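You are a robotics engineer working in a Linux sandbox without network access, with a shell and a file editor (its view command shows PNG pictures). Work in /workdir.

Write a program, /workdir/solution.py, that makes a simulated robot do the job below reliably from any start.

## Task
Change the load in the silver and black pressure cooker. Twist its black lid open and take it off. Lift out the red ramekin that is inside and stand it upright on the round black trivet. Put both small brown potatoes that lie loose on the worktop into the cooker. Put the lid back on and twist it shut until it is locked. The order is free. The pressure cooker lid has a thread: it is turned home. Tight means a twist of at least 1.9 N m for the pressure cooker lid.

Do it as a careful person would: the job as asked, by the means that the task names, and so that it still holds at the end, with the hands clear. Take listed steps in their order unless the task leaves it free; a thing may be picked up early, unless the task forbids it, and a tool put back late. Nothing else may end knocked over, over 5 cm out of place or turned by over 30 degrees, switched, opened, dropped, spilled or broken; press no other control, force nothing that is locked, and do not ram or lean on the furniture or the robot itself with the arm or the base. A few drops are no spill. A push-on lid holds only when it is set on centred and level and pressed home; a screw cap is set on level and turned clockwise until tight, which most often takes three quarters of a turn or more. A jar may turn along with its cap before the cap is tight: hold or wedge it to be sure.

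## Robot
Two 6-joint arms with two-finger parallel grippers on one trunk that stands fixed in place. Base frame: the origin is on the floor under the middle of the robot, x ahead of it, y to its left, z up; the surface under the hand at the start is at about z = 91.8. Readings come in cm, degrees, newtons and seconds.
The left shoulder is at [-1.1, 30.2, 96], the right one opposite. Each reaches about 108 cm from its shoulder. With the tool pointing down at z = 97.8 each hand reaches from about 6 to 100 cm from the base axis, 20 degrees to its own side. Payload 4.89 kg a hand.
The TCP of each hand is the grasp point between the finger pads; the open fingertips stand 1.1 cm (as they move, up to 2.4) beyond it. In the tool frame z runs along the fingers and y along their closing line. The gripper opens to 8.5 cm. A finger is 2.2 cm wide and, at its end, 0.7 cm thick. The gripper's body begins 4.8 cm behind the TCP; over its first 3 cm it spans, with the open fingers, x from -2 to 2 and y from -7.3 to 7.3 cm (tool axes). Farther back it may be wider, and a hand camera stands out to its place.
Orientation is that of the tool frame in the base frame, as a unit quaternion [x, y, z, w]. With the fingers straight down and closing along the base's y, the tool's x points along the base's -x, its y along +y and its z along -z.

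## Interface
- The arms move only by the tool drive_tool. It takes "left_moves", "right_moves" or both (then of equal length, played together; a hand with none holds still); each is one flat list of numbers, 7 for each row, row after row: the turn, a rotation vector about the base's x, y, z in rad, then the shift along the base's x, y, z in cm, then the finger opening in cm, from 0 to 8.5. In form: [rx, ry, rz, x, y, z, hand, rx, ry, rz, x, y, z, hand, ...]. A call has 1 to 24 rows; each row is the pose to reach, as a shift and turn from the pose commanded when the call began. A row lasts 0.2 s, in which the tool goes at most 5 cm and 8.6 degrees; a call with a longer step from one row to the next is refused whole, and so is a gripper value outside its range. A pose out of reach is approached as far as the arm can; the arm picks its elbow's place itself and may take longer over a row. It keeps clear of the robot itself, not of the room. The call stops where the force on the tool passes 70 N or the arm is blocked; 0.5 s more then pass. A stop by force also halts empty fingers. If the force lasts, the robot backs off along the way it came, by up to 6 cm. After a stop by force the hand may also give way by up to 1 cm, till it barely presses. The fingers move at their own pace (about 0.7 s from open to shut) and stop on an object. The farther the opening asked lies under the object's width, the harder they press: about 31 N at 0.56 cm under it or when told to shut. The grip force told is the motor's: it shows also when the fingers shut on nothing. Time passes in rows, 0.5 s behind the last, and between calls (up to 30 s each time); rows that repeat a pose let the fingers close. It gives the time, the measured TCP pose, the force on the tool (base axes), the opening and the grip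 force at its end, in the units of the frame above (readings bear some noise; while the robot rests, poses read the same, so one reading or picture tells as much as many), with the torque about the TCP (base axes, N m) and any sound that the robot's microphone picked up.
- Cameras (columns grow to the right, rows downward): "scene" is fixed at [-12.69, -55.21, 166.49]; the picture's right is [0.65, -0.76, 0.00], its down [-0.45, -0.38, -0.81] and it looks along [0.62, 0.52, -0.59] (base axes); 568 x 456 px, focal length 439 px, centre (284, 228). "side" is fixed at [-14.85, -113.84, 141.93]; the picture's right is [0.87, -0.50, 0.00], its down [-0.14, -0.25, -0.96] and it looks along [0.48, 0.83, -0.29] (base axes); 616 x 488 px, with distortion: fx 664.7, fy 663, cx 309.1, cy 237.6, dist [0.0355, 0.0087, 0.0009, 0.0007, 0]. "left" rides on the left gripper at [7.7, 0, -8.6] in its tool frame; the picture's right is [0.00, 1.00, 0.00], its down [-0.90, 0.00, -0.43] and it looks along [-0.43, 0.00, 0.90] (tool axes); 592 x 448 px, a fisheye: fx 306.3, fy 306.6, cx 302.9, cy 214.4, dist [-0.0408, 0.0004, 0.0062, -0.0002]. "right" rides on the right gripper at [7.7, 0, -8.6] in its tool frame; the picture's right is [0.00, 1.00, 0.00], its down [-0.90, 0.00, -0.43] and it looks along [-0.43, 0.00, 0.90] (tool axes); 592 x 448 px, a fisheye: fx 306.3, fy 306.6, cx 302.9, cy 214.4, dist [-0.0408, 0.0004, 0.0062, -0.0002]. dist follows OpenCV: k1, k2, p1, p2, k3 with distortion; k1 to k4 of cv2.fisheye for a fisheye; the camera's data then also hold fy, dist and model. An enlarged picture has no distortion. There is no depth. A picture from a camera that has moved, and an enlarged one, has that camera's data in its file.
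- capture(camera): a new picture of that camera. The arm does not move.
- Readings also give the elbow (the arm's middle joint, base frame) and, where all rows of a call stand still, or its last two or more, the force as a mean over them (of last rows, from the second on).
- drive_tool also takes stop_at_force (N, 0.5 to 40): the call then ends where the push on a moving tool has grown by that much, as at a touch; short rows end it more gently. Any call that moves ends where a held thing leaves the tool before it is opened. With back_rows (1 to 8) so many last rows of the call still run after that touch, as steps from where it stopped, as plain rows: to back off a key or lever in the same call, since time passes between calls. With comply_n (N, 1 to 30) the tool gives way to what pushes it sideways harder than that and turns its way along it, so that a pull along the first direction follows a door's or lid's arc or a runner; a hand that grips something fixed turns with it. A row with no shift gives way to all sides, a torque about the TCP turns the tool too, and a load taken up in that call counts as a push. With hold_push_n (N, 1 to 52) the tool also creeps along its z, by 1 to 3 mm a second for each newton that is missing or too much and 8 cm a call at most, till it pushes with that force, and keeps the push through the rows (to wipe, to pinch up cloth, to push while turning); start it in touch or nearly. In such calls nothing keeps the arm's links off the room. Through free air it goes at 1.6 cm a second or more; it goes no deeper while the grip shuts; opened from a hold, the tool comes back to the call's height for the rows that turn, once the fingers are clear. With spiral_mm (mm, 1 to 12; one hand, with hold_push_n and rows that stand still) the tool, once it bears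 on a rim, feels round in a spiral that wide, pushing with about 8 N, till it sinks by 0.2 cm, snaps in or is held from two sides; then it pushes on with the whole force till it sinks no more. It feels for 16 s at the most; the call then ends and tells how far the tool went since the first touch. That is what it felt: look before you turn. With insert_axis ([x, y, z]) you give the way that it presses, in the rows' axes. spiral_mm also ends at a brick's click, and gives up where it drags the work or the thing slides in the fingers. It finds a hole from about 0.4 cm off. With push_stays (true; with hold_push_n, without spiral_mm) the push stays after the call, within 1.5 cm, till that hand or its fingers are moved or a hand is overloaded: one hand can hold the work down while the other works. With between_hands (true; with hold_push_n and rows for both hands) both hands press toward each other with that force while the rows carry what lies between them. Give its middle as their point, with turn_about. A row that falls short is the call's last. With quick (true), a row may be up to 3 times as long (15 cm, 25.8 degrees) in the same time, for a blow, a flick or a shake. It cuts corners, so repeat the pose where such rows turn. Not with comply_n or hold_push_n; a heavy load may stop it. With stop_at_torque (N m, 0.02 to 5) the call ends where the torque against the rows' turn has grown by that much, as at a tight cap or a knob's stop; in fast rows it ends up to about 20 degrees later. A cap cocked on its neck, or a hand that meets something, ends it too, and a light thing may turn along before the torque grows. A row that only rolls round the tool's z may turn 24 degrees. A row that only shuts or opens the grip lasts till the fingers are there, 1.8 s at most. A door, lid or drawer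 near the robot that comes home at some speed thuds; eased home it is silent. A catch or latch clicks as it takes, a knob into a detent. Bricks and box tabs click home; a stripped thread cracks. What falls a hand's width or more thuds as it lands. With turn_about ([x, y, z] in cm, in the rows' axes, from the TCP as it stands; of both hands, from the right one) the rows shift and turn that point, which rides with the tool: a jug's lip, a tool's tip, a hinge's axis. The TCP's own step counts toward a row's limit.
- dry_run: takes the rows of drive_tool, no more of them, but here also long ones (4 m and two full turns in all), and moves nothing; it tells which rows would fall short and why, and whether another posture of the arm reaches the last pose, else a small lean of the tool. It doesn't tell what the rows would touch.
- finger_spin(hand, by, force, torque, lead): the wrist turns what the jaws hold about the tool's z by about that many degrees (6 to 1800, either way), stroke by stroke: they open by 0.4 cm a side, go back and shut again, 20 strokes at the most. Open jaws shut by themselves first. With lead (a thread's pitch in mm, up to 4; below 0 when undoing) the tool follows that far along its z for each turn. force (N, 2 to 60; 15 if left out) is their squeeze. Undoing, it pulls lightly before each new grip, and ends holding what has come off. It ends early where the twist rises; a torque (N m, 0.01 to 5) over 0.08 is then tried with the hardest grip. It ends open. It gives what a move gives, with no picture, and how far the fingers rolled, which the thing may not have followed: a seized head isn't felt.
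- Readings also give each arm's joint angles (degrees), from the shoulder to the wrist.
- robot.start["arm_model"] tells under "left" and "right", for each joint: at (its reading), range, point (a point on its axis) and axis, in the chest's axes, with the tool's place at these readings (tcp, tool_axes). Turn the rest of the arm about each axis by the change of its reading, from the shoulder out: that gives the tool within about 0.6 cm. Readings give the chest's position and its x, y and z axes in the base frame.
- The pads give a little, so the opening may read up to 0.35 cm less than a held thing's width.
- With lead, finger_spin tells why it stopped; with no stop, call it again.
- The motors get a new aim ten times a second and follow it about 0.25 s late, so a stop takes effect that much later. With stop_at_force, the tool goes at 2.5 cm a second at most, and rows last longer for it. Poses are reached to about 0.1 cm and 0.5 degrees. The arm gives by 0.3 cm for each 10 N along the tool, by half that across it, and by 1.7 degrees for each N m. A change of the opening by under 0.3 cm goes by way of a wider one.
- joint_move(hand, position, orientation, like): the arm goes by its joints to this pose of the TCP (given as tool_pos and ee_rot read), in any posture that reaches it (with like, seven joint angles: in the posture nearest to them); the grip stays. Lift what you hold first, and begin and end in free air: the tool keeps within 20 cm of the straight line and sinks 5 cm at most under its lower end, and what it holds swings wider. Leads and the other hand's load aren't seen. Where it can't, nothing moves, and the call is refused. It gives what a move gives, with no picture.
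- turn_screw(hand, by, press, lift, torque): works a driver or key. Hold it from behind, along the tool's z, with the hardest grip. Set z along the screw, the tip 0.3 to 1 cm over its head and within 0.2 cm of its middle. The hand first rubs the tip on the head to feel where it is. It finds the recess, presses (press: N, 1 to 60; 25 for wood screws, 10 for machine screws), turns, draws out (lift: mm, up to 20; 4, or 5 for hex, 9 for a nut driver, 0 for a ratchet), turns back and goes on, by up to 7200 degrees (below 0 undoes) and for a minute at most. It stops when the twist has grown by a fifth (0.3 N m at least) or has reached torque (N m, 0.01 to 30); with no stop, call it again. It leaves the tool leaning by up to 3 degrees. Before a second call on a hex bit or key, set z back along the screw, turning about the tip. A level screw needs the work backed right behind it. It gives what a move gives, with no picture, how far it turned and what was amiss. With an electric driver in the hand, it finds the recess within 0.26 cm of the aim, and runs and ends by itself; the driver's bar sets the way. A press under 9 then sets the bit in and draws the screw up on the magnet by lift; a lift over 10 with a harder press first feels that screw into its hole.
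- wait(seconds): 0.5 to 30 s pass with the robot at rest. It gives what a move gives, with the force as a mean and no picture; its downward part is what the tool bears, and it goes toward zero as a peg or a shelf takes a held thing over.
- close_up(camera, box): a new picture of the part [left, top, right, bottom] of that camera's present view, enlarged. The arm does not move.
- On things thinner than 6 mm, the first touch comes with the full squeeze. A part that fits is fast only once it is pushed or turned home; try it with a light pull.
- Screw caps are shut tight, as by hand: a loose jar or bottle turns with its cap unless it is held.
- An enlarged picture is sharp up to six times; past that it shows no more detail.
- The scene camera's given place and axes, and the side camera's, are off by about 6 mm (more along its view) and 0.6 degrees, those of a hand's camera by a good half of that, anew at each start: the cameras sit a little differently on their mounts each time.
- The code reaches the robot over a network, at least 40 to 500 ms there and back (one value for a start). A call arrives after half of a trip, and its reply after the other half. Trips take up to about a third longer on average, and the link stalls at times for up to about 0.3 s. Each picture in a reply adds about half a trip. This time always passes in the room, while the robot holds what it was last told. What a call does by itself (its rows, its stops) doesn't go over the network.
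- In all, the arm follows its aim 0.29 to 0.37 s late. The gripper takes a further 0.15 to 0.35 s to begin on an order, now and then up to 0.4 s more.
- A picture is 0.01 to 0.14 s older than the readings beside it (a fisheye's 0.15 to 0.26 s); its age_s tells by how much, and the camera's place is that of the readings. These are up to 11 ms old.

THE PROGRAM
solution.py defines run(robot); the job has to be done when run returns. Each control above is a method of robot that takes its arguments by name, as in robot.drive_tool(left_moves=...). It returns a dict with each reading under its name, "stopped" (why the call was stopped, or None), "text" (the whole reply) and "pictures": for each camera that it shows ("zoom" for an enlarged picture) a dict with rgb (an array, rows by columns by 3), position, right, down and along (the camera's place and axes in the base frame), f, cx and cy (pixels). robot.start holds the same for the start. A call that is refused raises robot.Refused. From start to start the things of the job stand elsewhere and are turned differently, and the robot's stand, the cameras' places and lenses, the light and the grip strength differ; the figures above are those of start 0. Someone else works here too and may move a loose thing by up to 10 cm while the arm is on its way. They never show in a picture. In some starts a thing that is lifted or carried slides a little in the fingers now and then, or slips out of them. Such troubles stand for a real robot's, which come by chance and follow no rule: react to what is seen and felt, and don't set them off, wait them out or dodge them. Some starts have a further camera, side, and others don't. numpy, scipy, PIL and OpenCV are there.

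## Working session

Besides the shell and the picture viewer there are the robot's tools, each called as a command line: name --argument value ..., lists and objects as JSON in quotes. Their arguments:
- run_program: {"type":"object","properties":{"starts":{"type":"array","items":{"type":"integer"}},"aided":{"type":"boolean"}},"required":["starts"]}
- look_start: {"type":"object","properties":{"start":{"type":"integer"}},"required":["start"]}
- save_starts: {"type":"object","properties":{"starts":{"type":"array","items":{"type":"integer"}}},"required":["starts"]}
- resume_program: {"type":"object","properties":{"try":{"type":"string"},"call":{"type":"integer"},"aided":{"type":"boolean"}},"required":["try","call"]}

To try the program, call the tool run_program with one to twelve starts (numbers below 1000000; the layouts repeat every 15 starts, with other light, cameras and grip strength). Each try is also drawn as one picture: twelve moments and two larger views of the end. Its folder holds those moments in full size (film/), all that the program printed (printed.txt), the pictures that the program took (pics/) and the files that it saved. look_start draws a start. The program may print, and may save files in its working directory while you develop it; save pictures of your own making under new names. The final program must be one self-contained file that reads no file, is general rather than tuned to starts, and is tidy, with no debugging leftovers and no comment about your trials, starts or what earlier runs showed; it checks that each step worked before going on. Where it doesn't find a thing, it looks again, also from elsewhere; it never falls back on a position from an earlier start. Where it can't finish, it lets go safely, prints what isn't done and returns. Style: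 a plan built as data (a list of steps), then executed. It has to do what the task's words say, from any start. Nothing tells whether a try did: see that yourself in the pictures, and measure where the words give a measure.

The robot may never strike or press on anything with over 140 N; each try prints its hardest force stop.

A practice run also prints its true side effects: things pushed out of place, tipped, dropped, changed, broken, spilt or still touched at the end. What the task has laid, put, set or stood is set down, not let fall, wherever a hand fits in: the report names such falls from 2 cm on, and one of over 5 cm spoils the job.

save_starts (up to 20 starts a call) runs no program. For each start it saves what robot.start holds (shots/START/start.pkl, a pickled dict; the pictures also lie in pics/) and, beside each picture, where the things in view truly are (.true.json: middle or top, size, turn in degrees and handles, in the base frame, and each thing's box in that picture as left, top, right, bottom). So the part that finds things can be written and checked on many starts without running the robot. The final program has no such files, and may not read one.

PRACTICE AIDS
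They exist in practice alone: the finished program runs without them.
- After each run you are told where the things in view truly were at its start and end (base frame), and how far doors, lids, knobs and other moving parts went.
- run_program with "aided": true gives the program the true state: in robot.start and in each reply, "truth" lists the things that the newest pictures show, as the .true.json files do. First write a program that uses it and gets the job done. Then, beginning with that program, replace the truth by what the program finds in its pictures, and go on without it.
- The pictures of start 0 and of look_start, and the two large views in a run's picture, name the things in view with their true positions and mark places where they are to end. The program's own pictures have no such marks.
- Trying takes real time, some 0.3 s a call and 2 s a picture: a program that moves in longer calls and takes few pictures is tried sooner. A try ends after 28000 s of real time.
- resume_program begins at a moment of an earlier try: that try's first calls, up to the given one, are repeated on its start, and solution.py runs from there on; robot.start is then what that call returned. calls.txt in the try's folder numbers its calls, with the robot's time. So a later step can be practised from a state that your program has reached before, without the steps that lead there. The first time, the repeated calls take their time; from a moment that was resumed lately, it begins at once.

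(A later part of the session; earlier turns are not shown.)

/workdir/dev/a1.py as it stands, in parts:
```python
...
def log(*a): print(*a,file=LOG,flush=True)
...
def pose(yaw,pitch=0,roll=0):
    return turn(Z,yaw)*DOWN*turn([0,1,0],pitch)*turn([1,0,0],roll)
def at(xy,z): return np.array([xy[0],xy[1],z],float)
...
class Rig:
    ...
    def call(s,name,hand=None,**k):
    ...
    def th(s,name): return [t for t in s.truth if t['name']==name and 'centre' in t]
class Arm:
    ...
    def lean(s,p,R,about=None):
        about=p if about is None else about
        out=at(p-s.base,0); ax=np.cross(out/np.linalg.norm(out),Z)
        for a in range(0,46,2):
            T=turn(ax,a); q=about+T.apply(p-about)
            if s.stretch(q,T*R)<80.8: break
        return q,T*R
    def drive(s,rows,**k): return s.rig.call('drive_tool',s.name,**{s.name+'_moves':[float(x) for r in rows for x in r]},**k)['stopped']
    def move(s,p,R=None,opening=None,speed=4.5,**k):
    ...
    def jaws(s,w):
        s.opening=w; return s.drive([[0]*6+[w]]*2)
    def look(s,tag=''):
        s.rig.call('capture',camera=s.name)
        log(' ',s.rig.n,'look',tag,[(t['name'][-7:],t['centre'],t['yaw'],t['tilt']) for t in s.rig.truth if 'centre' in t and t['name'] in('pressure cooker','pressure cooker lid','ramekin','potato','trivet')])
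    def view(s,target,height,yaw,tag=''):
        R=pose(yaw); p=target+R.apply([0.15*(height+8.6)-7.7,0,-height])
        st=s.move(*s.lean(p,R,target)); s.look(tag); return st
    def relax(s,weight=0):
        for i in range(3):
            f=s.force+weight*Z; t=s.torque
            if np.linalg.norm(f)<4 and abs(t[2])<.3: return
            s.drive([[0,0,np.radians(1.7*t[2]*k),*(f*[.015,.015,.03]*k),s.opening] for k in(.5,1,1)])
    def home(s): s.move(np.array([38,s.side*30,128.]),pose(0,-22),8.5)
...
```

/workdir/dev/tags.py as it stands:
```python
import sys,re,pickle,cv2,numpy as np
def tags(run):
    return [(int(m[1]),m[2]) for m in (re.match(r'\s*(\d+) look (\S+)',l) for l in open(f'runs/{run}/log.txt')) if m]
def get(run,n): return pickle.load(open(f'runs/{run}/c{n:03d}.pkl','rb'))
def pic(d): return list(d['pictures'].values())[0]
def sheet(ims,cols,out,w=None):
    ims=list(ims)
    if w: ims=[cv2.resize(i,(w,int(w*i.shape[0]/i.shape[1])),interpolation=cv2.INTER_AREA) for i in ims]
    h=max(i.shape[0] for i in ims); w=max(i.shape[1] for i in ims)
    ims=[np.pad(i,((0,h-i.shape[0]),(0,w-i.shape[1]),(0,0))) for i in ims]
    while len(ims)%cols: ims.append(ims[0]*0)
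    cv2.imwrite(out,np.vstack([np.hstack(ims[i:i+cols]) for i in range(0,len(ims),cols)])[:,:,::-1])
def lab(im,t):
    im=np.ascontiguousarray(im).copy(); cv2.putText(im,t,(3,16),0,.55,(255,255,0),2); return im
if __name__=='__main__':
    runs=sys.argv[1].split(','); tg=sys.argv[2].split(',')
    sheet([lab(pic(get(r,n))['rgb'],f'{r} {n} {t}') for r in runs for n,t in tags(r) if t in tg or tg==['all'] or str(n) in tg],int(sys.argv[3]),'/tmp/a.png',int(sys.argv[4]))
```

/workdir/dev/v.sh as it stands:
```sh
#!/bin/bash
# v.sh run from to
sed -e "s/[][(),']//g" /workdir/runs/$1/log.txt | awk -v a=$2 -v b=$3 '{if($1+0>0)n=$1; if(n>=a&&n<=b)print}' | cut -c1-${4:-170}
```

View /tmp/a.png

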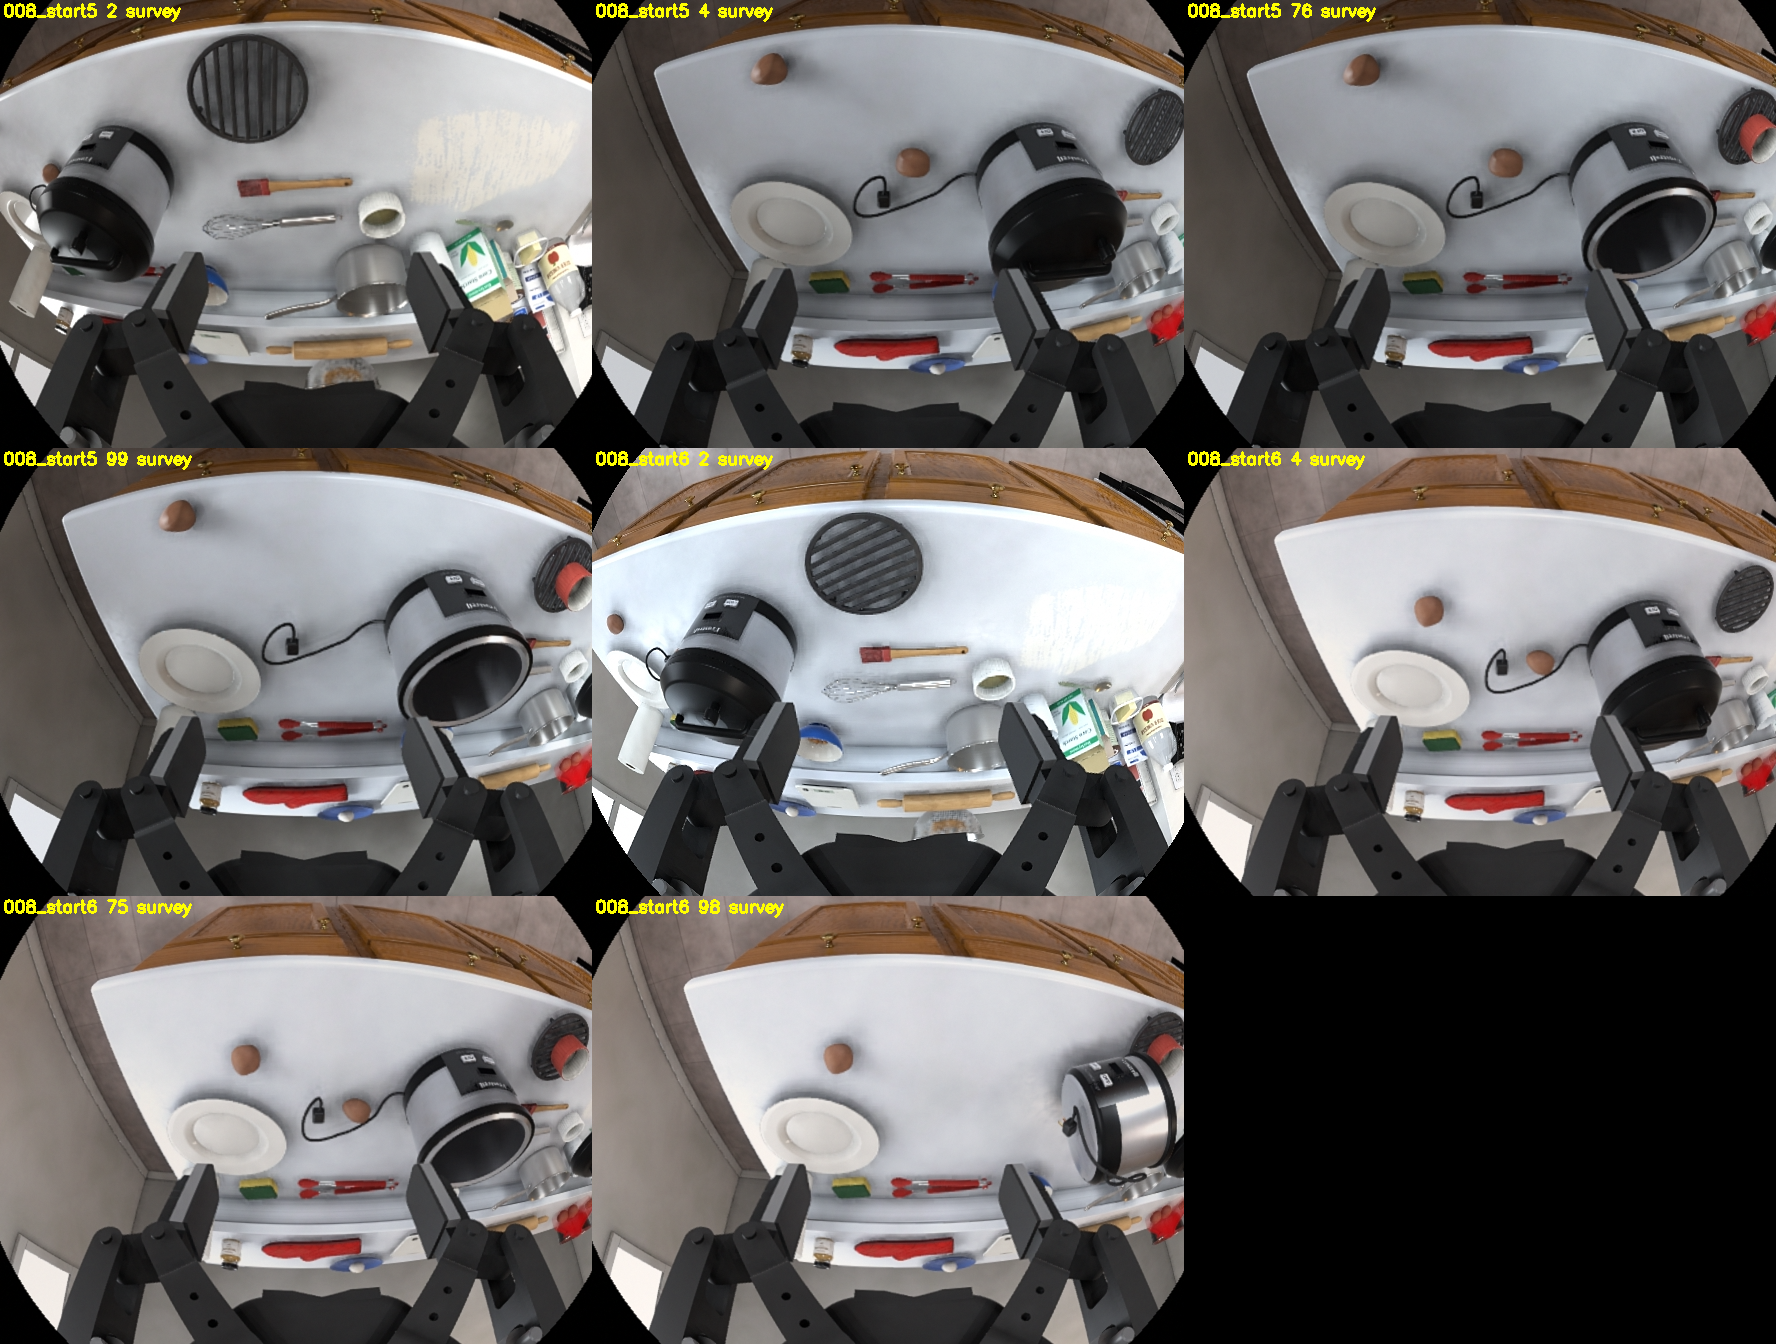

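```bash
cd /workdir
python - <<'E'
import sys; sys.path.insert(0,'dev')
from tags import *
d=get('008_start5',2)
for t in d['truth']: print({k:v for k,v in t.items() if k in('name','centre','size','foot_top_z')})
for r in ('008_start3','008_start8'):
  for l in open(f'runs/{r}/log.txt'):
    if 'look' in l and any(w in l.split()[2] for w in('lifted','aside','over','gripped')) : print(r,l.split()[:3],re.findall(r"\('ker lid.*?\)",l))
E
sed -n '1,/^class Lost/p' dev/a1.py > dev/lib1.py
cat > dev/e6.py <<'E'
def run(robot):
    global LOG
    LOG=open('log.txt','w')
    g=Rig(robot); L,Rr=Arm(g,'left'),Arm(g,'right'); a=L
    def cook(): return np.array(g.th('pressure cooker')[0]['centre'][:2])
    def lid(): t=g.th('pressure cooker lid')[0]; return np.array(t['centre'][:2]),t['yaw']
    Rr.home(); L.home(); L.look('survey'); T0=np.array(g.th('trivet')[0]['centre'][:2])
    c=cook(); yaw=lid()[1]
    a.view(at(c,109.3),18,yaw,'lid'); c=cook()
    a.move(*a.lean(at(c,119),pose(yaw)),4.5); a.look('lidnear')
    a.move(at(c,115.3),pose(yaw),speed=1.5); a.jaws(0); a.look('gripped')
    a.drive([[0]*7]*2,hold_push_n=35,push_stays=True)
    a.drive([[0,0,np.radians(4*k),0,0,0,0] for k in range(1,17)],stop_at_torque=3.5,hold_push_n=35,push_stays=True)
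    a.relax(); a.look('unlocked')
    a.move(at(c,116.6),pose(a.yaw)); a.look('lifted')
    a.move(*a.lean(at(c,119),pose(a.yaw))); a.look('lifted2')
    P=np.array([c[0]-11,T0[1]+24])
    a.move(at(P,119),pose(-50)); a.look('aside'); g.call('capture',camera='scene'); g.call('capture',camera='right')
    a.move(at(P,102),pose(-50)); a.look('low')
    a.move(at(P,97),pose(-50),speed=.5,stop_at_force=6); a.look('parked')
    a.jaws(4.5); a.look('released'); a.move(a.pos+6*Z)
    for y in (-50,40,130):
        a.view(at(P,93),22,y,'parklook')
    for y in (130,40,-50,-140):
        a.move(at(a.pos,125)); a.view(at(c,108.3),18,y,'rimlook')
    a.view(at(P,93),22,-50,'parklook'); l,yaw=lid()
    a.move(at(l,103),pose(yaw),4.5); a.look('parknear')
    a.move(at(l,96),pose(yaw),speed=.5,stop_at_force=3); a.look('parktouch')
    a.move(a.pos+1.2*Z); a.jaws(0); a.look('regripped')
    a.move(at(l,119),pose(-54)); a.look('up')
    a.move(*a.lean(at(c,118),pose(-54))); a.look('over')
E
cat dev/lib1.py dev/e6.py > solution.py
```

```text
{'name': 'pressure cooker', 'centre': [60.0, -5.0, 100.0], 'size': [21.6, 21.6, 16.5], 'foot_top_z': [91.8, 108.3]}
{'name': 'trivet', 'size': [12.2, 12.2]}
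{'name': 'potato', 'centre': [58.2, -27.0, 93.5], 'size': [5.7, 5.1, 4.6], 'foot_top_z': [89.8, 97.2]}
{'name': 'potato', 'centre': [40.8, -47.8, 93.9], 'size': [5.7, 4.9, 4.6], 'foot_top_z': [90.5, 97.2]}
{'name': 'pressure cooker lid', 'centre': [60.0, -5.0, 111.9], 'size': [23.0, 23.0, 7.0], 'foot_top_z': [108.4, 115.4]}
{'name': 'trivet', 'centre': [45.9, 21.6, 92.7], 'size': [18.0, 18.0, 1.8], 'foot_top_z': [91.8, 93.6]}
{'name': 'cooker off key', 'centre': [49.0, -7.3, 96.2]}
{'name': 'cooker cook key', 'centre': [49.0, -2.7, 96.2]}
008_start3 ['11', 'look', 'gripped'] ["('ker lid', [60.0, -5.0, 111.9], -90.0, 0)"]
008_start3 ['18', 'look', 'lifted'] ["('ker lid', [60.2, -5.2, 113.4], -28.0, 0)"]
008_start3 ['20', 'look', 'aside'] ["('ker lid', [52.2, -37.2, 116.9], -54.0, 1)"]
008_start3 ['37', 'look', 'overtrivet'] ["('ker lid', [52.2, -37.2, 116.9], -54.0, 1)"]
008_start3 ['50', 'look', 'aside2'] ["('ker lid', [52.2, -37.2, 116.9], -54.0, 1)"]
008_start3 ['52', 'look', 'over'] ["('ker lid', [60.2, -5.1, 112.6], -54.0, 1)"]
008_start3 ['69', 'look', 'gripped'] ["('ker lid', [60.0, -5.0, 112.0], -54.0, 0)"]
008_start3 ['74', 'look', 'lifted'] ["('ker lid', [60.0, -5.0, 112.0], -54.0, 0)"]
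008_start3 ['76', 'look', 'aside'] ["('ker lid', [52.1, 27.0, 116.5], -54.0, 1)"]
008_start3 ['91', 'look', 'overpot'] ["('ker lid', [52.1, 27.0, 116.5], -54.0, 1)"]
008_start3 ['115', 'look', 'overpot'] ["('ker lid', [52.1, 27.0, 116.5], -54.0, 1)"]
008_start3 ['124', 'look', 'aside2'] ["('ker lid', [52.1, 27.0, 116.5], -54.0, 1)"]
008_start3 ['126', 'look', 'over'] ["('ker lid', [57.8, 4.6, 112.7], -54.0, 0)"]
008_start8 ['11', 'look', 'gripped'] ["('ker lid', [65.0, 5.0, 111.9], -90.0, 0)"]
008_start8 ['18', 'look', 'lifted'] ["('ker lid', [65.1, 5.0, 113.4], -29.0, 0)"]
008_start8 ['20', 'look', 'aside'] ["('ker lid', [56.9, -26.9, 116.6], -54.0, 0)"]
008_start8 ['37', 'look', 'overtrivet'] ["('ker lid', [56.9, -26.9, 116.5], -54.0, 0)"]
008_start8 ['50', 'look', 'aside2'] ["('ker lid', [56.9, -26.9, 116.5], -54.0, 0)"]
008_start8 ['52', 'look', 'over'] ["('ker lid', [65.0, 5.0, 112.6], -54.0, 0)"]
008_start8 ['68', 'look', 'gripped'] ["('ker lid', [65.0, 5.0, 112.0], -54.0, 0)"]
008_start8 ['73', 'look', 'lifted'] ["('ker lid', [65.0, 5.0, 112.0], -54.0, 0)"]
```

run_program --starts '[0,12]' --aided true

```text
start 0: the program ran to its end; ended at 112 s after 62 calls; force stops 0; side effects: pressure cooker/cap is still touched; picture: runs/009_start0/film.png
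truly, at the start (base frame, cm): pressure cooker middle [60.0, 0.0, 100.0], turned -90.0 degrees; trivet top [44.7, 35.5, 93.6], turned -172.0 degrees; potato middle [56.1, -44.2, 93.5], turned -10.0 degrees; potato middle [49.9, -34.3, 93.9], turned 61.0 degrees; pressure cooker lid middle [60.0, 0.0, 111.9], turned -90.0 degrees; cooker cook key middle [49.0, 2.3, 96.2], slid to -0.0 (shut 0.0, open 0.2); cooker off key middle [49.0, -2.3, 96.2], slid to -0.0 (shut 0.0, open 0.2); pressure cooker cord middle [64.0, -23.9, 94.7]; pressure cooker plug middle [67.0, -27.0, 92.9], turned -90.0 degrees; trivet middle [44.7, 35.5, 92.7], turned -172.0 degrees
truly, at the end (base frame, cm): pressure cooker middle [60.0, 0.0, 100.0], turned -90.0 degrees; ramekin middle [60.0, 0.0, 97.1], turned -90.0 degrees; trivet top [44.7, 35.5, 93.6], turned -172.0 degrees; potato middle [56.1, -44.2, 93.5], turned -10.0 degrees; potato middle [49.9, -34.3, 93.9], turned 61.0 degrees; pressure cooker lid middle [60.0, 0.0, 114.1], turned -54.0 degrees; cooker cook key middle [49.0, 2.3, 96.2], slid to -0.0 (shut 0.0, open 0.2); cooker off key middle [49.0, -2.3, 96.2], slid to -0.0 (shut 0.0, open 0.2); pressure cooker cord middle [64.0, -23.9, 94.7]; pressure cooker plug middle [67.0, -27.0, 92.9], turned -90.0 degrees; pastry brush middle [65.0, 33.0, 92.4], turned -86.0 degrees; linen drawer middle [57.5, 3.6, 77.0], slid to 0.0 (shut 0.0, open 40.0); whisk middle [74.0, 28.0, 94.5], turned -88.0 degrees; cheese bowl middle [96.0, 8.0, 95.2], turned -90.0 degrees
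truly, parts that move: cooker cook key slides from 0 (shut) to 2 (open) mm: -0 at the start, -0 to -0 on the way, -0 at the end; cooker off key slides from 0 (shut) to 2 (open) mm: -0 at the start, -0 to -0 on the way, -0 at the end; linen drawer slides from 0 (shut) to 400 (open) mm: 0 at the start, 0 to 0 on the way, 0 at the end; corn starch box flap turns from 0 (shut) to 170 (open) degrees: 100 at the start, 100 to 100 on the way, 100 at the end; cutlery drawer slides from 0 (shut) to 400 (open) mm: 0 at the start, 0 to 0 on the way, 0 at the end; utensil drawer slides from 0 (shut) to 400 (open) mm: 0 at the start, 0 to 0 on the way, 0 at the end

start 12: the program ran to its end; ended at 107 s after 62 calls; force stops 0; side effects: pressure cooker/cap is still touched; picture: runs/009_start12/film.png
truly, at the start (base frame, cm): pressure cooker middle [70.0, -5.0, 100.0], turned -90.0 degrees; trivet top [57.3, 37.6, 93.6], turned 104.0 degrees; potato middle [54.1, -14.1, 93.5], turned 84.0 degrees; potato middle [60.6, -58.5, 93.9], turned -76.0 degrees; pressure cooker lid middle [70.0, -5.0, 111.9], turned -90.0 degrees; cooker off key middle [59.0, -7.3, 96.2], slid to -0.0 (shut 0.0, open 0.2); cooker cook key middle [59.0, -2.7, 96.2], slid to -0.0 (shut 0.0, open 0.2)
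truly, at the end (base frame, cm): pressure cooker middle [70.0, -5.0, 100.0], turned -90.0 degrees; trivet top [57.3, 37.6, 93.6], turned 104.0 degrees; potato middle [54.1, -14.1, 93.5], turned 84.0 degrees; potato middle [60.6, -58.5, 93.9], turned -76.0 degrees; pressure cooker lid middle [70.0, -4.8, 113.5], turned -54.0 degrees; cooker cook key middle [59.0, -2.7, 96.2], slid to -0.0 (shut 0.0, open 0.2); cooker off key middle [59.0, -7.3, 96.2], slid to -0.0 (shut 0.0, open 0.2); pressure cooker cord middle [74.0, -28.9, 94.7]; pressure cooker plug middle [77.0, -32.0, 92.9], turned -90.0 degrees; pastry brush middle [75.0, 28.0, 92.4], turned -86.0 degrees; linen drawer middle [67.5, -1.4, 77.0], slid to 0.0 (shut 0.0, open 40.0); whisk middle [84.0, 23.0, 94.5], turned -88.0 degrees; cheese bowl middle [106.0, 3.0, 95.2], turned -90.0 degrees
truly, parts that move: cooker off key slides from 0 (shut) to 2 (open) mm: -0 at the start, -0 to -0 on the way, -0 at the end; cooker cook key slides from 0 (shut) to 2 (open) mm: -0 at the start, -0 to -0 on the way, -0 at the end; linen drawer slides from 0 (shut) to 400 (open) mm: 0 at the start, 0 to 0 on the way, 0 at the end; corn starch box flap turns from 0 (shut) to 170 (open) degrees: 100 at the start, 100 to 100 on the way, 100 at the end; cutlery drawer slides from 0 (shut) to 400 (open) mm: 0 at the start, 0 to 0 on the way, 0 at the end; utensil drawer slides from 0 (shut) to 400 (open) mm: 0 at the start, 0 to 0 on the way, 0 at the end; baking soda box flap turns from 0 (shut) to 170 (open) degrees: 84 at the start, 84 to 84 on the way, 84 at the end
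```

```bash
cd /workdir && dev/v.sh 009_start12 7 62 150 | sed -e 's/potato [-0-9. ]*//g; s/trivet [-0-9. ]*//; s/ramekin [-0-9. ]*//g'; python dev/tags.py 009_start12 lid,lidnear,gripped,lifted2,aside,parked,parklook,rimlook,parknear,over 4 480
```

```text
  7 look lidnear  cooker 70.0 -5.0 100.0 -90.0 0 ker lid 70.0 -5.0 111.9 -90.0 0
8 13.7 l 70.03 -4.97 115.3 -90.3 0.2 -0.2 F 0.9 -0.1 1.0 T 0.03 -0.06 -0.04 w 4.55 0.0
9 15.7 l 70.0 -4.98 115.28 -90.3 0.2 -0.2 F -0.8 0.8 -0.2 T 0.0 0.0 0.03 w 1.55 38.5
  10 look gripped  cooker 70.0 -5.0 100.0 -90.0 0 ker lid 70.0 -5.0 111.9 -90.0 0
11 17.3 l 69.98 -4.97 115.26 -90.2 0.1 0.4 F 4.4 -4.4 23.6 T 0.2 0.1 -0.01 w 1.55 38.9
12 22.1 l 69.83 -4.88 115.09 -27.9 -0.6 0.0 F 3.4 -2.9 36.6 T 0.25 0.31 -0.98 w 2.21 38.9
13 23.5 l 69.92 -4.88 115.1 -28.7 -0.1 -0.1 F -3.4 1.0 16.1 T 0.13 0.12 -0.49 w 2.12 38.7
14 24.9 l 69.98 -4.98 115.11 -28.7 0.1 -0.3 F 0.1 -1.1 5.3 T 0.01 0.18 -0.05 w 1.57 39.0
15 26.3 l 69.98 -4.98 115.11 -28.5 -0.1 -0.2 F -0.5 -1.0 3.0 T -0.23 0.32 0.19 w 1.57 39.0
  16 look unlocked  cooker 70.0 -5.0 100.0 -90.0 0 ker lid 70.0 -5.0 112.0 -28.0 0
17 28.0 l 70.16 -4.98 116.53 -28.7 -0.1 0.0 F 1.3 -0.3 1.4 T 0.03 -0.03 -0.02 w 1.57 26.1
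  18 look lifted  cooker 70.0 -5.0 100.0 -90.0 0 ker lid 70.3 -5.1 111.8 -29.0 0
19 29.7 l 69.9 -5.11 118.83 -28.7 -5.4 -0.6 F 0.8 0.3 -6.7 T 0.06 0.04 0.0 w 1.57 39.0
  20 look lifted2  cooker 70.0 -5.0 100.0 -90.0 0 ker lid 70.4 -5.5 114.2 -29.0 5
21 35.6 l 59.02 61.7 119.17 -49.8 -0.6 -0.1 F -0.4 0.6 -6.4 T 0.05 0.01 0.01 w 1.57 38.6
  22 look aside  cooker 70.0 -5.0 100.0 -90.0 0 ker lid 59.2 61.5 114.5 -50.0 0 
25 38.7 l 58.98 61.63 101.98 -49.8 0.1 -0.0 F -0.4 0.1 -5.7 T 0.01 0.02 0.0 w 1.57 38.6
  26 look low  cooker 70.0 -5.0 100.0 -90.0 0 ker lid 59
27 41.6 l 59.04 61.56 100.0 -50.3 -0.2 -0.1 F -0.9 0.8 -6.1 T -0.07 -0.06 0.03 w 1.57 39.2 stopped in row 9 left hand: the force on the tool changed b
  28 look parked  cooker 70.0 -5.0 100.0 -90.0 0 ker lid
29 43.5 l 59.04 61.55 100.01 -50.3 -0.0 -0.1 F 0.4 0.2 -0.2 T 0.03 -0.01 0.03 w 4.48 0.1
  30 look released  cooker 70.0 -5.0 100.0 -90.0 0 ker l
31 45.2 l 59.08 61.57 105.99 -50.3 0.0 0.0 F -0.1 -0.1 -0.8 T 0.0 -0.04 -0.01 w 4.48 0.0
32 47.0 l 60.89 59.16 114.86 -49.8 0.0 0.1 F -0.6 -0.2 0.1 T 0.01 0.01 0.02 w 4.48 0.0
  33 look parklook  cooker 70.0 -5.0 100.0 -90.0 0 ker l
34 51.9 l 61.47 63.58 115.17 39.8 0.1 0.0 F 0.4 0.3 -0.1 T -0.01 -0.02 -0.05 w 4.48 0.0
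  35 look parklook  cooker 70.0 -5.0 100.0 -90.0 0 ker l
36 56.8 l 56.89 64.06 115.01 130.1 0.2 -0.2 F 0.7 -0.5 0.8 T -0.01 0.01 -0.02 w 4.48 0.1
  37 look parklook  cooker 70.0 -5.0 100.0 -90.0 0 ker l
38 58.9 l 56.89 64.09 125.06 129.9 0.2 -0.2 F 0.6 0.8 1.1 T -0.02 0.04 -0.01 w 4.48 0.0
39 64.4 l 66.14 -1.18 125.72 130.3 5.6 -1.2 F -0.9 0.4 -0.3 T -0.01 0.02 -0.01 w 4.48 0.1
  40 look rimlook  cooker 70.0 -5.0 100.0 -90.0 0 
41 65.9 l 66.16 -1.17 125.12 130.4 5.5 -1.2 F 0.4 0.0 -0.1 T -0.01 0.04 -0.01 w 4.48 0.1
42 70.5 l 69.66 -0.47 126.06 40.1 -3.1 -11.6 F 1.1 0.6 0.1 T 0.0 -0.01 0.02 w 4.48 0.0
  43 look rimlook  cooker 70.0 -5.0 100.0 -90.0 0 
44 72.0 l 69.7 -0.47 124.99 40.0 -3.1 -11.5 F 0.0 -0.5 -1.6 T 0.03 -0.01 -0.01 w 4.48 0.1
45 76.6 l 68.92 -5.24 126.6 -50.2 -13.7 3.0 F -0.9 -0.4 -0.3 T 0.01 0.0 0.01 w 4.48 0.0
  46 look rimlook  cooker 70.0 -5.0 100.0 -90.0 0 
47 78.1 l 68.72 -5.12 124.98 -50.2 -13.7 3.0 F 0.9 -0.4 -0.5 T -0.02 0.01 -0.01 w 4.48 0.0
48 82.8 l 64.83 -5.51 125.99 -140.2 2.0 9.7 F 1.0 -0.1 -1.2 T 0.0 0.05 0.01 w 4.48 0.0
  49 look rimlook  cooker 70.0 -5.0 100.0 -90.0 0 
50 88.5 l 61.01 59.21 114.95 -49.7 0.0 0.1 F -0.2 0.9 -0.5 T -0.04 0.01 0.0 w 4.48 0.1
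  51 look parklook  cooker 70.0 -5.0 100.0 -90.0 0 ker l
52 90.8 l 59.1 61.39 103.14 -50.2 0.1 -0.2 F 0.3 0.2 0.2 T 0.02 0.01 0.02 w 4.48 0.1
  53 look parknear  cooker 70.0 -5.0 100.0 -90.0 0 ker l
54 95.1 l 59.27 61.41 98.15 -50.3 0.1 -0.0 F -0.9 -0.8 1.4 T -0.01 -0.03 0.02 w 4.48 0.4 stopped in row 17 left hand: the force on the tool changed by
  55 look parktouch  cooker 70.0 -5.0 100.0 -90.0 0 ker 
56 96.6 l 59.25 61.47 99.33 -50.2 0.1 -0.2 F -0.5 0.5 0.3 T -0.05 -0.03 -0.01 w 4.48 0.1
57 98.5 l 59.24 61.44 99.34 -49.9 0.1 -0.2 F 0.0 -0.5 1.5 T -0.28 0.22 -0.21 w 1.6 39.2
  58 look regripped  cooker 70.0 -5.0 100.0 -90.0 0 ker 
59 101.2 l 59.23 61.31 118.93 -54.1 -0.2 0.1 F 0.2 0.8 -6.6 T -0.03 -0.01 0.0 w 1.6 38.5
  60 look up  cooker 70.0 -5.0 100.0 -90.0 0 ker lid 59.
61 107.1 l 70.07 -5.01 118.09 -54.2 -3.7 1.5 F -0.1 -0.2 -6.2 T 0.02 0.0 -0.04 w 1.55 39.1
  62 look over  cooker 70.0 -5.0 100.0 -90.0 0 ker lid 7
```

View /tmp/a.png

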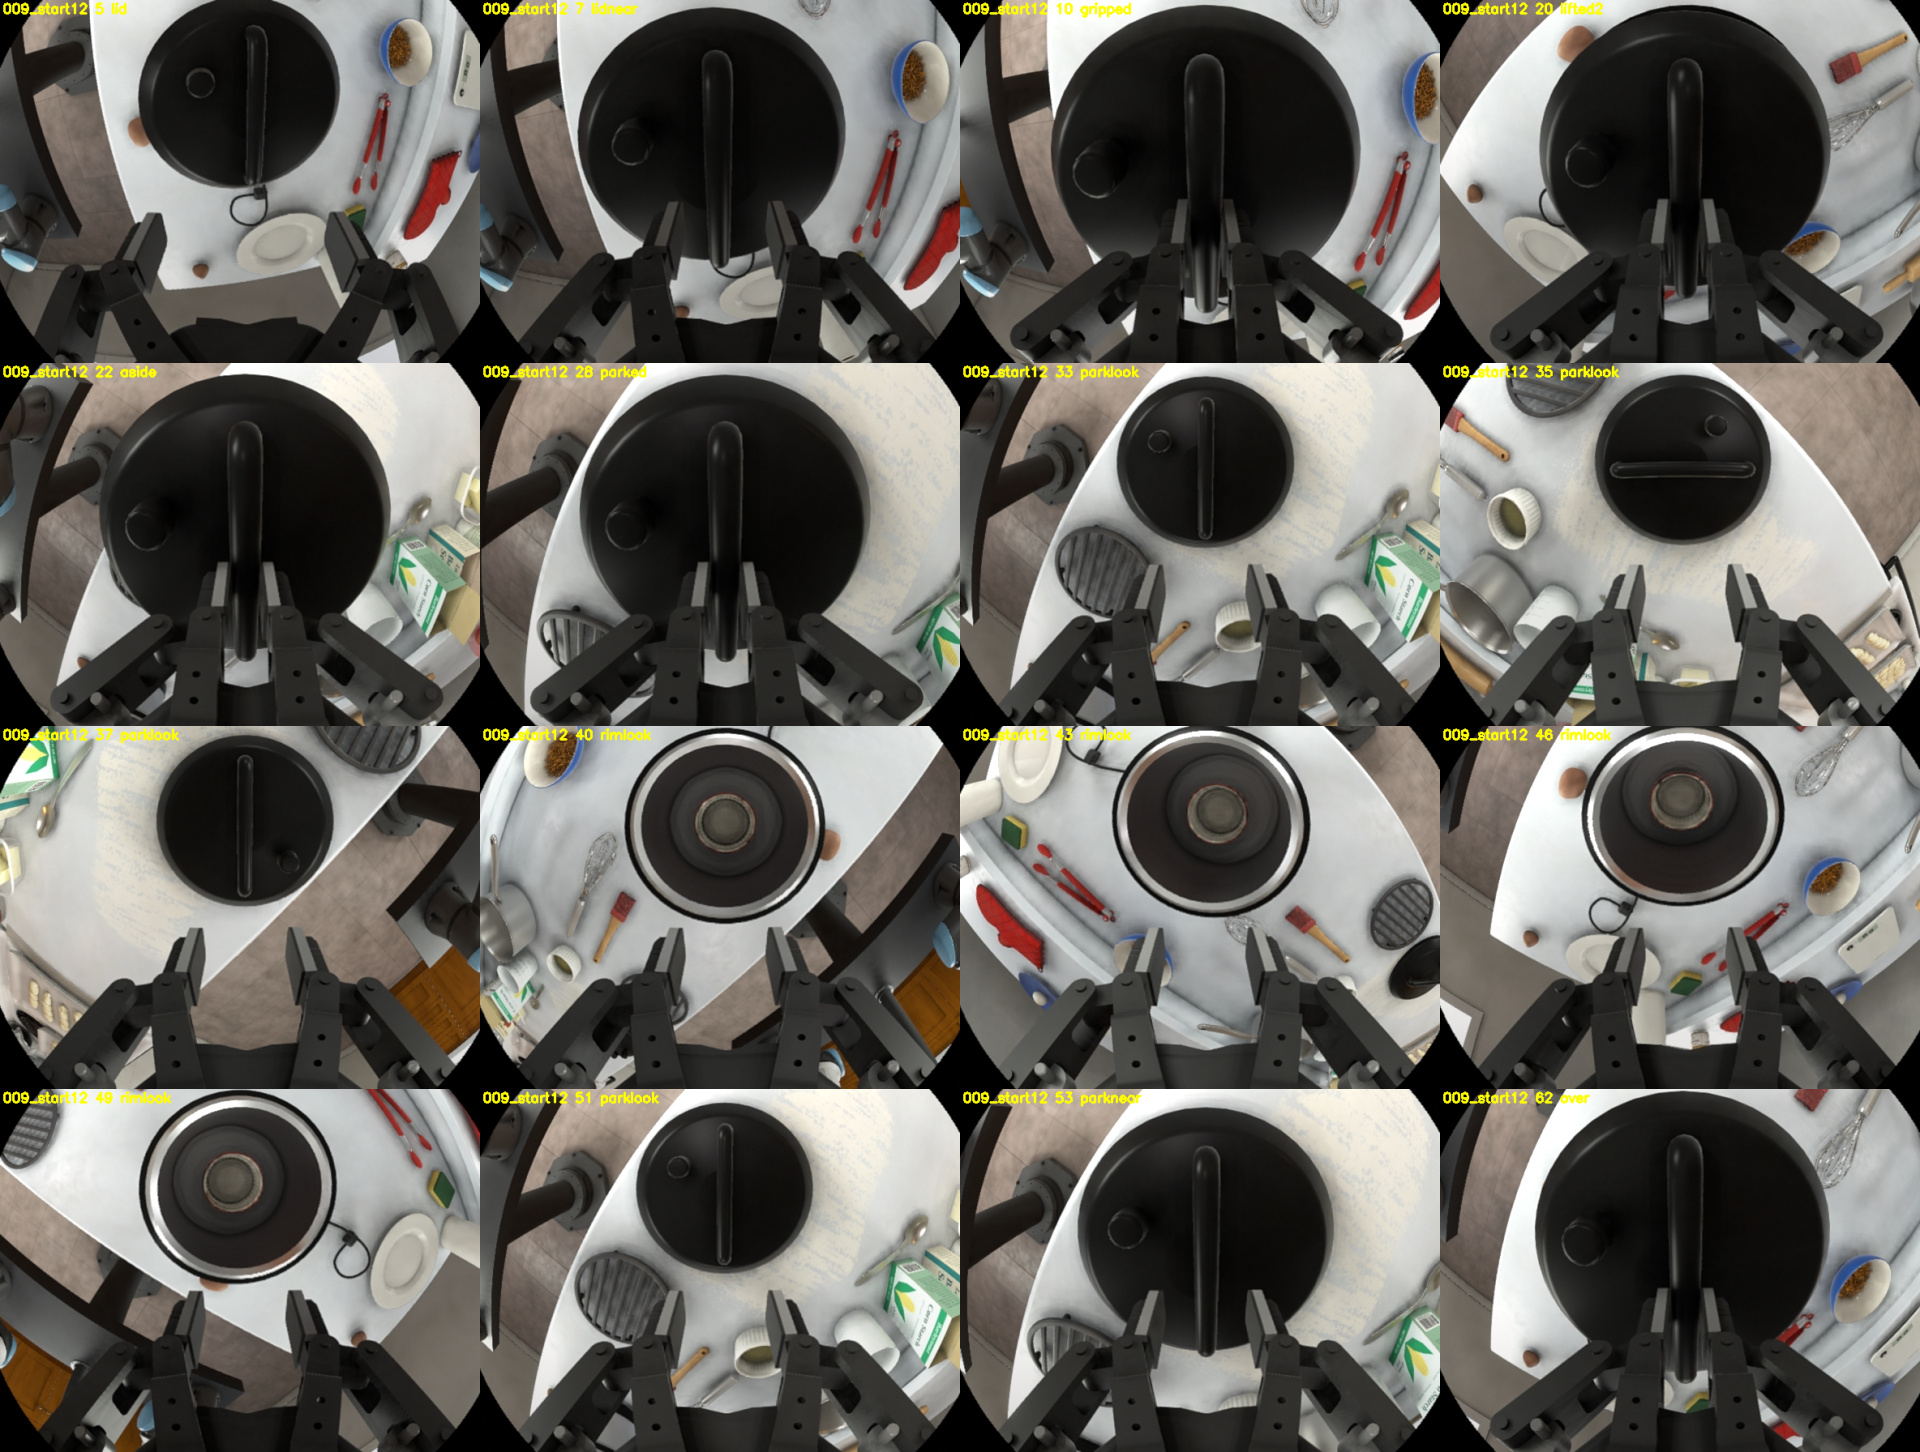

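```bash
cd /workdir
cat > dev/e7.py <<'E'
def run(robot):
    global LOG
    LOG=open('log.txt','w')
    g=Rig(robot); a=Arm(g,'left'); a.opening=0
    def cook(): return np.array(g.th('pressure cooker')[0]['centre'][:2])
    def lid(): t=g.th('pressure cooker lid')[0]; return np.array(t['centre'][:2]),t['yaw']
    for off in ((.3,0),(0,.5),(-.7,0),(0,-1),(1.4,0),(0,2)):
        log('==',off)
        a.look('over'); c=cook(); l=lid()[0]
        p=a.pos[:2]+c-l+off
        a.move(at(p,117),pose(-54)); a.look('off')
        a.move(at(p,114),pose(-54),speed=.4,stop_at_force=10); a.look('set')
        a.drive([[0]*7]*4,hold_push_n=52,push_stays=True); a.look('pushed')
        for i in range(3):
            if a.drive([[0,0,-np.radians((3,.6,.6)[i]*k),0,0,0,0] for k in range(1,25)],hold_push_n=52,push_stays=True,stop_at_torque=2.45-a.torque[2]): break
        a.look('locked'); a.relax(); a.look('relaxed')
        a.drive([[0]*7]*2,hold_push_n=35,push_stays=True)
        a.drive([[0,0,np.radians(4*k),0,0,0,0] for k in range(1,17)],stop_at_torque=3.5,hold_push_n=35,push_stays=True)
        a.relax(); a.look('unlocked')
        a.move(at(a.pos,116.5),pose(a.yaw)); a.move(at(a.pos,117.5),pose(a.yaw)); a.move(at(a.pos,117.5),pose(-54))
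E
cat dev/lib1.py dev/e7.py > solution.py; tail -2 runs/009_start0/calls.txt | cut -c1-100
```

```text
61 112.0 s drive_tool
62 112.2 s capture
```

resume_program --try "009_start0" --call 61 --aided true

```text
start 0: the program ran to its end; ended at 378 s after 135 calls; force stops 1, the hardest at 70 N; side effects: pressure cooker/cap is still touched; picture: runs/010_start0/film.png
truly, at the start (base frame, cm): pressure cooker middle [60.0, 0.0, 100.0], turned -90.0 degrees; trivet top [44.7, 35.5, 93.6], turned -172.0 degrees; potato middle [56.1, -44.2, 93.5], turned -10.0 degrees; potato middle [49.9, -34.3, 93.9], turned 61.0 degrees; pressure cooker lid middle [60.0, 0.0, 111.9], turned -90.0 degrees; cooker cook key middle [49.0, 2.3, 96.2], slid to -0.0 (shut 0.0, open 0.2); cooker off key middle [49.0, -2.3, 96.2], slid to -0.0 (shut 0.0, open 0.2); pressure cooker cord middle [64.0, -23.9, 94.7]; pressure cooker plug middle [67.0, -27.0, 92.9], turned -90.0 degrees; trivet middle [44.7, 35.5, 92.7], turned -172.0 degrees
truly, at the end (base frame, cm): pressure cooker middle [60.0, 0.0, 100.0], turned -91.0 degrees; ramekin middle [60.0, 0.0, 97.1], turned -91.0 degrees; trivet top [44.7, 35.5, 93.6], turned -172.0 degrees; potato middle [56.1, -44.2, 93.5], turned -10.0 degrees; potato middle [49.9, -34.3, 93.9], turned 61.0 degrees; pressure cooker lid middle [59.8, 2.2, 114.3], turned -54.0 degrees; cooker cook key middle [49.0, 2.5, 96.2], slid to -0.0 (shut 0.0, open 0.2); cooker off key middle [49.0, -2.1, 96.2], slid to -0.0 (shut 0.0, open 0.2); pressure cooker cord middle [63.9, -23.9, 94.7]; pressure cooker plug middle [67.0, -27.0, 92.9], turned -90.0 degrees; pastry brush middle [65.0, 33.0, 92.4], turned -86.0 degrees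; whisk middle [74.0, 28.0, 94.5], turned -88.0 degrees; linen drawer middle [57.5, 3.6, 77.0], slid to 0.0 (shut 0.0, open 40.0); cheese bowl middle [96.0, 8.0, 95.2], turned -90.0 degrees; trivet middle [44.7, 35.5, 92.7], turned -172.0 degrees
truly, parts that move: cooker cook key slides from 0 (shut) to 2 (open) mm: -0 at the start, -0 to -0 on the way, -0 at the end; cooker off key slides from 0 (shut) to 2 (open) mm: -0 at the start, -0 to -0 on the way, -0 at the end; linen drawer slides from 0 (shut) to 400 (open) mm: 0 at the start, 0 to 0 on the way, 0 at the end; corn starch box flap turns from 0 (shut) to 170 (open) degrees: 100 at the start, 100 to 100 on the way, 100 at the end; cutlery drawer slides from 0 (shut) to 400 (open) mm: 0 at the start, 0 to 0 on the way, 0 at the end; utensil drawer slides from 0 (shut) to 400 (open) mm: 0 at the start, 0 to 0 on the way, 0 at the end
```

```bash
cd /workdir && dev/v.sh 010_start0 0 140 400 | sed -e 's/potato [-0-9. ]*//g; s/trivet [-0-9. ]*//; s/ramekin [-0-9. ]*//g; s/left hand: the//; s/ cooker [-0-9. ]*//' | cut -c1-140 | grep -B1 -E "==|look (off|set|pushed|locked)" | grep -v '^--' | awk '/look/{print "      ->",$3,$6,$7,$8,$9,$10;next}{print}'
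```

```text
== 0.3 0
2 113.7 l 60.38 0.06 116.96 -54.1 0.2 0.0 F 0.9 0.2 -6.2 T 0.02 0.01 -0.01 w 1.6 30.9
      -> off 60.4 0.0 112.9 -54.0 0
4 116.5 l 60.32 -0.06 115.91 -54.1 0.1 0.1 F -0.6 0.5 -4.6 T 0.2 -0.08 0.08 w 1.6 31.0 stopped in row 8  force on the tool changed by as muc
      -> set 60.4 -0.1 111.9 -54.0 0
6 118.5 l 60.27 -0.02 115.88 -54.1 -0.9 0.6 F -0.1 0.8 39.5 T 0.0 -0.01 0.04 w 1.6 30.6
      -> pushed 60.3 -0.1 111.8 -54.0 0
8 126.7 l 60.03 -0.05 115.06 -112.5 -0.3 0.1 F -4.9 0.9 -2.9 T 0.01 0.07 0.52 w 2.43 30.2 stopped in row 24  torque grew by the amount asked
      -> locked 60.0 0.0 111.9 -92.0 0
22 147.4 l 59.85 0.27 117.52 -54.1 0.0 0.0 F -0.3 -0.1 -7.3 T 0.01 0.02 0.04 w 1.55 30.9
== 0 0.5
24 149.0 l 59.8 0.68 117.05 -54.0 0.0 0.0 F -0.4 0.0 -6.2 T 0.03 -0.02 0.02 w 1.55 31.1
      -> off 59.9 0.5 113.9 -54.0 0
26 152.5 l 59.89 0.76 114.99 -54.1 -0.2 -0.0 F -0.5 -0.2 -5.7 T -0.09 -0.17 0.04 w 1.55 30.5 stopped in row 11  force on the tool changed by
      -> set 60.0 0.6 111.9 -54.0 0
28 154.6 l 59.87 0.75 114.98 -54.1 -0.4 0.2 F 0.9 -0.3 39.4 T 0.22 0.42 -0.03 w 1.55 30.3
      -> pushed 60.0 0.6 111.8 -54.0 0
32 173.1 l 59.91 0.78 114.98 -136.9 0.0 -0.1 F 1.1 2.5 1.8 T -0.34 -0.32 0.58 w 2.16 29.3 stopped in row 4  torque grew by the amount asked;
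      -> locked 60.0 1.0 111.9 -128.0 0
44 190.9 l 59.95 0.84 117.58 -54.3 -0.1 0.1 F 0.1 0.0 -6.5 T 0.02 0.01 0.03 w 1.56 31.1
== -0.7 0
46 192.6 l 59.36 -0.05 116.9 -53.7 0.1 0.1 F -0.4 -0.1 -6.9 T 0.03 -0.01 -0.02 w 1.56 30.9
      -> off 59.4 0.0 113.8 -54.0 0
48 196.0 l 59.34 -0.05 114.99 -53.7 -0.1 0.1 F -0.4 -0.4 -3.4 T 0.16 -0.2 0.1 w 1.56 31.2 stopped in row 11  force on the tool changed by as
      -> set 59.3 0.0 111.9 -54.0 0
50 198.1 l 59.33 -0.03 114.98 -54.1 -0.6 0.1 F -0.8 0.3 40.0 T 0.22 0.26 0.07 w 1.56 31.2
      -> pushed 59.3 0.0 111.8 -54.0 0
54 220.8 l 59.3 -0.12 114.85 -150.5 0.2 0.1 F 0.6 -1.4 46.6 T 0.33 0.33 2.38 w 3.45 30.6
      -> locked 59.4 0.1 111.8 -114.0 0
68 241.8 l 59.4 -0.2 117.58 -54.1 -0.0 0.2 F -0.7 0.3 -7.1 T -0.01 -0.03 0.01 w 1.54 30.5
== 0 -1
70 243.5 l 60.04 -1.24 116.97 -54.1 -0.0 0.2 F -0.1 0.0 -6.4 T 0.0 0.0 -0.03 w 1.54 30.8
      -> off 60.0 -1.1 113.8 -54.0 1
72 246.9 l 60.13 -1.09 115.03 -53.6 -0.2 -0.1 F -0.5 0.8 -5.9 T 0.01 0.01 0.01 w 1.54 30.7 stopped in row 12  force on the tool changed by a
      -> set 60.1 -1.0 111.8 -54.0 0
74 249.0 l 60.1 -1.11 115.0 -53.5 -1.1 0.4 F 2.2 2.1 40.0 T 0.07 0.14 0.0 w 1.54 30.6
      -> pushed 60.0 -1.0 111.8 -54.0 0
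78 273.7 l 60.04 -1.2 114.84 -150.3 0.3 0.2 F 0.4 -1.0 45.7 T 0.17 0.45 2.2 w 3.52 31.0
      -> locked 60.3 -0.7 111.8 -114.0 0
92 294.9 l 60.16 -1.16 117.44 -54.1 -0.2 -0.2 F 0.2 0.4 -6.4 T -0.01 -0.02 0.0 w 1.56 31.4
== 1.4 0
94 296.6 l 61.63 -0.22 117.02 -53.7 0.1 0.4 F -0.1 0.3 -6.7 T -0.02 -0.02 -0.02 w 1.56 31.2
      -> off 61.4 0.1 113.9 -54.0 0
96 300.1 l 61.51 -0.33 115.01 -53.7 -0.1 -0.1 F -0.7 -0.1 -4.3 T -0.08 -0.15 0.01 w 1.56 30.9 stopped in row 12  force on the tool changed b
      -> set 61.3 -0.1 111.9 -54.0 0
98 302.2 l 61.51 -0.32 114.99 -53.8 -0.3 0.2 F 2.1 -0.3 38.6 T 0.19 0.36 -0.07 w 1.56 31.9
      -> pushed 61.3 -0.1 111.8 -54.0 0
100 307.7 l 61.69 -0.31 114.99 -79.4 0.0 0.0 F -1.0 -0.7 0.6 T 0.04 0.52 0.26 w 1.88 27.5 stops so far: 1 the hardest at 70 N stopped in row
      -> locked 61.5 0.1 111.8 -79.0 0
111 324.0 l 61.6 -0.38 117.53 -53.6 -0.1 -0.2 F 0.6 0.0 -7.3 T 0.03 -0.03 0.04 w 1.56 30.5 stops so far: 1 the hardest at 70 N
== 0 2
113 325.7 l 60.31 1.67 117.0 -54.1 -0.2 -0.2 F 0.3 0.6 -5.9 T -0.04 -0.06 0.03 w 1.56 30.5 stops so far: 1 the hardest at 70 N
      -> off 60.1 1.9 113.8 -54.0 0
115 329.1 l 60.18 1.75 114.99 -54.1 -0.1 -0.1 F -1.2 -0.8 -1.8 T 0.23 0.28 0.07 w 1.56 31.5 stops so far: 1 the hardest at 70 N stopped in r
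      -> set 60.0 2.0 111.9 -54.0 0
117 331.2 l 60.19 1.76 114.98 -54.1 -0.3 0.2 F -0.2 0.9 39.9 T 0.11 0.21 -0.02 w 1.56 30.6 stops so far: 1 the hardest at 70 N
      -> pushed 60.0 2.0 111.8 -54.0 0
121 356.7 l 60.04 1.66 114.88 -151.8 0.3 0.2 F -2.8 -1.6 45.0 T 0.11 0.43 1.93 w 3.29 31.1 stops so far: 1 the hardest at 70 N
      -> locked 60.4 2.3 111.8 -118.0 0
```

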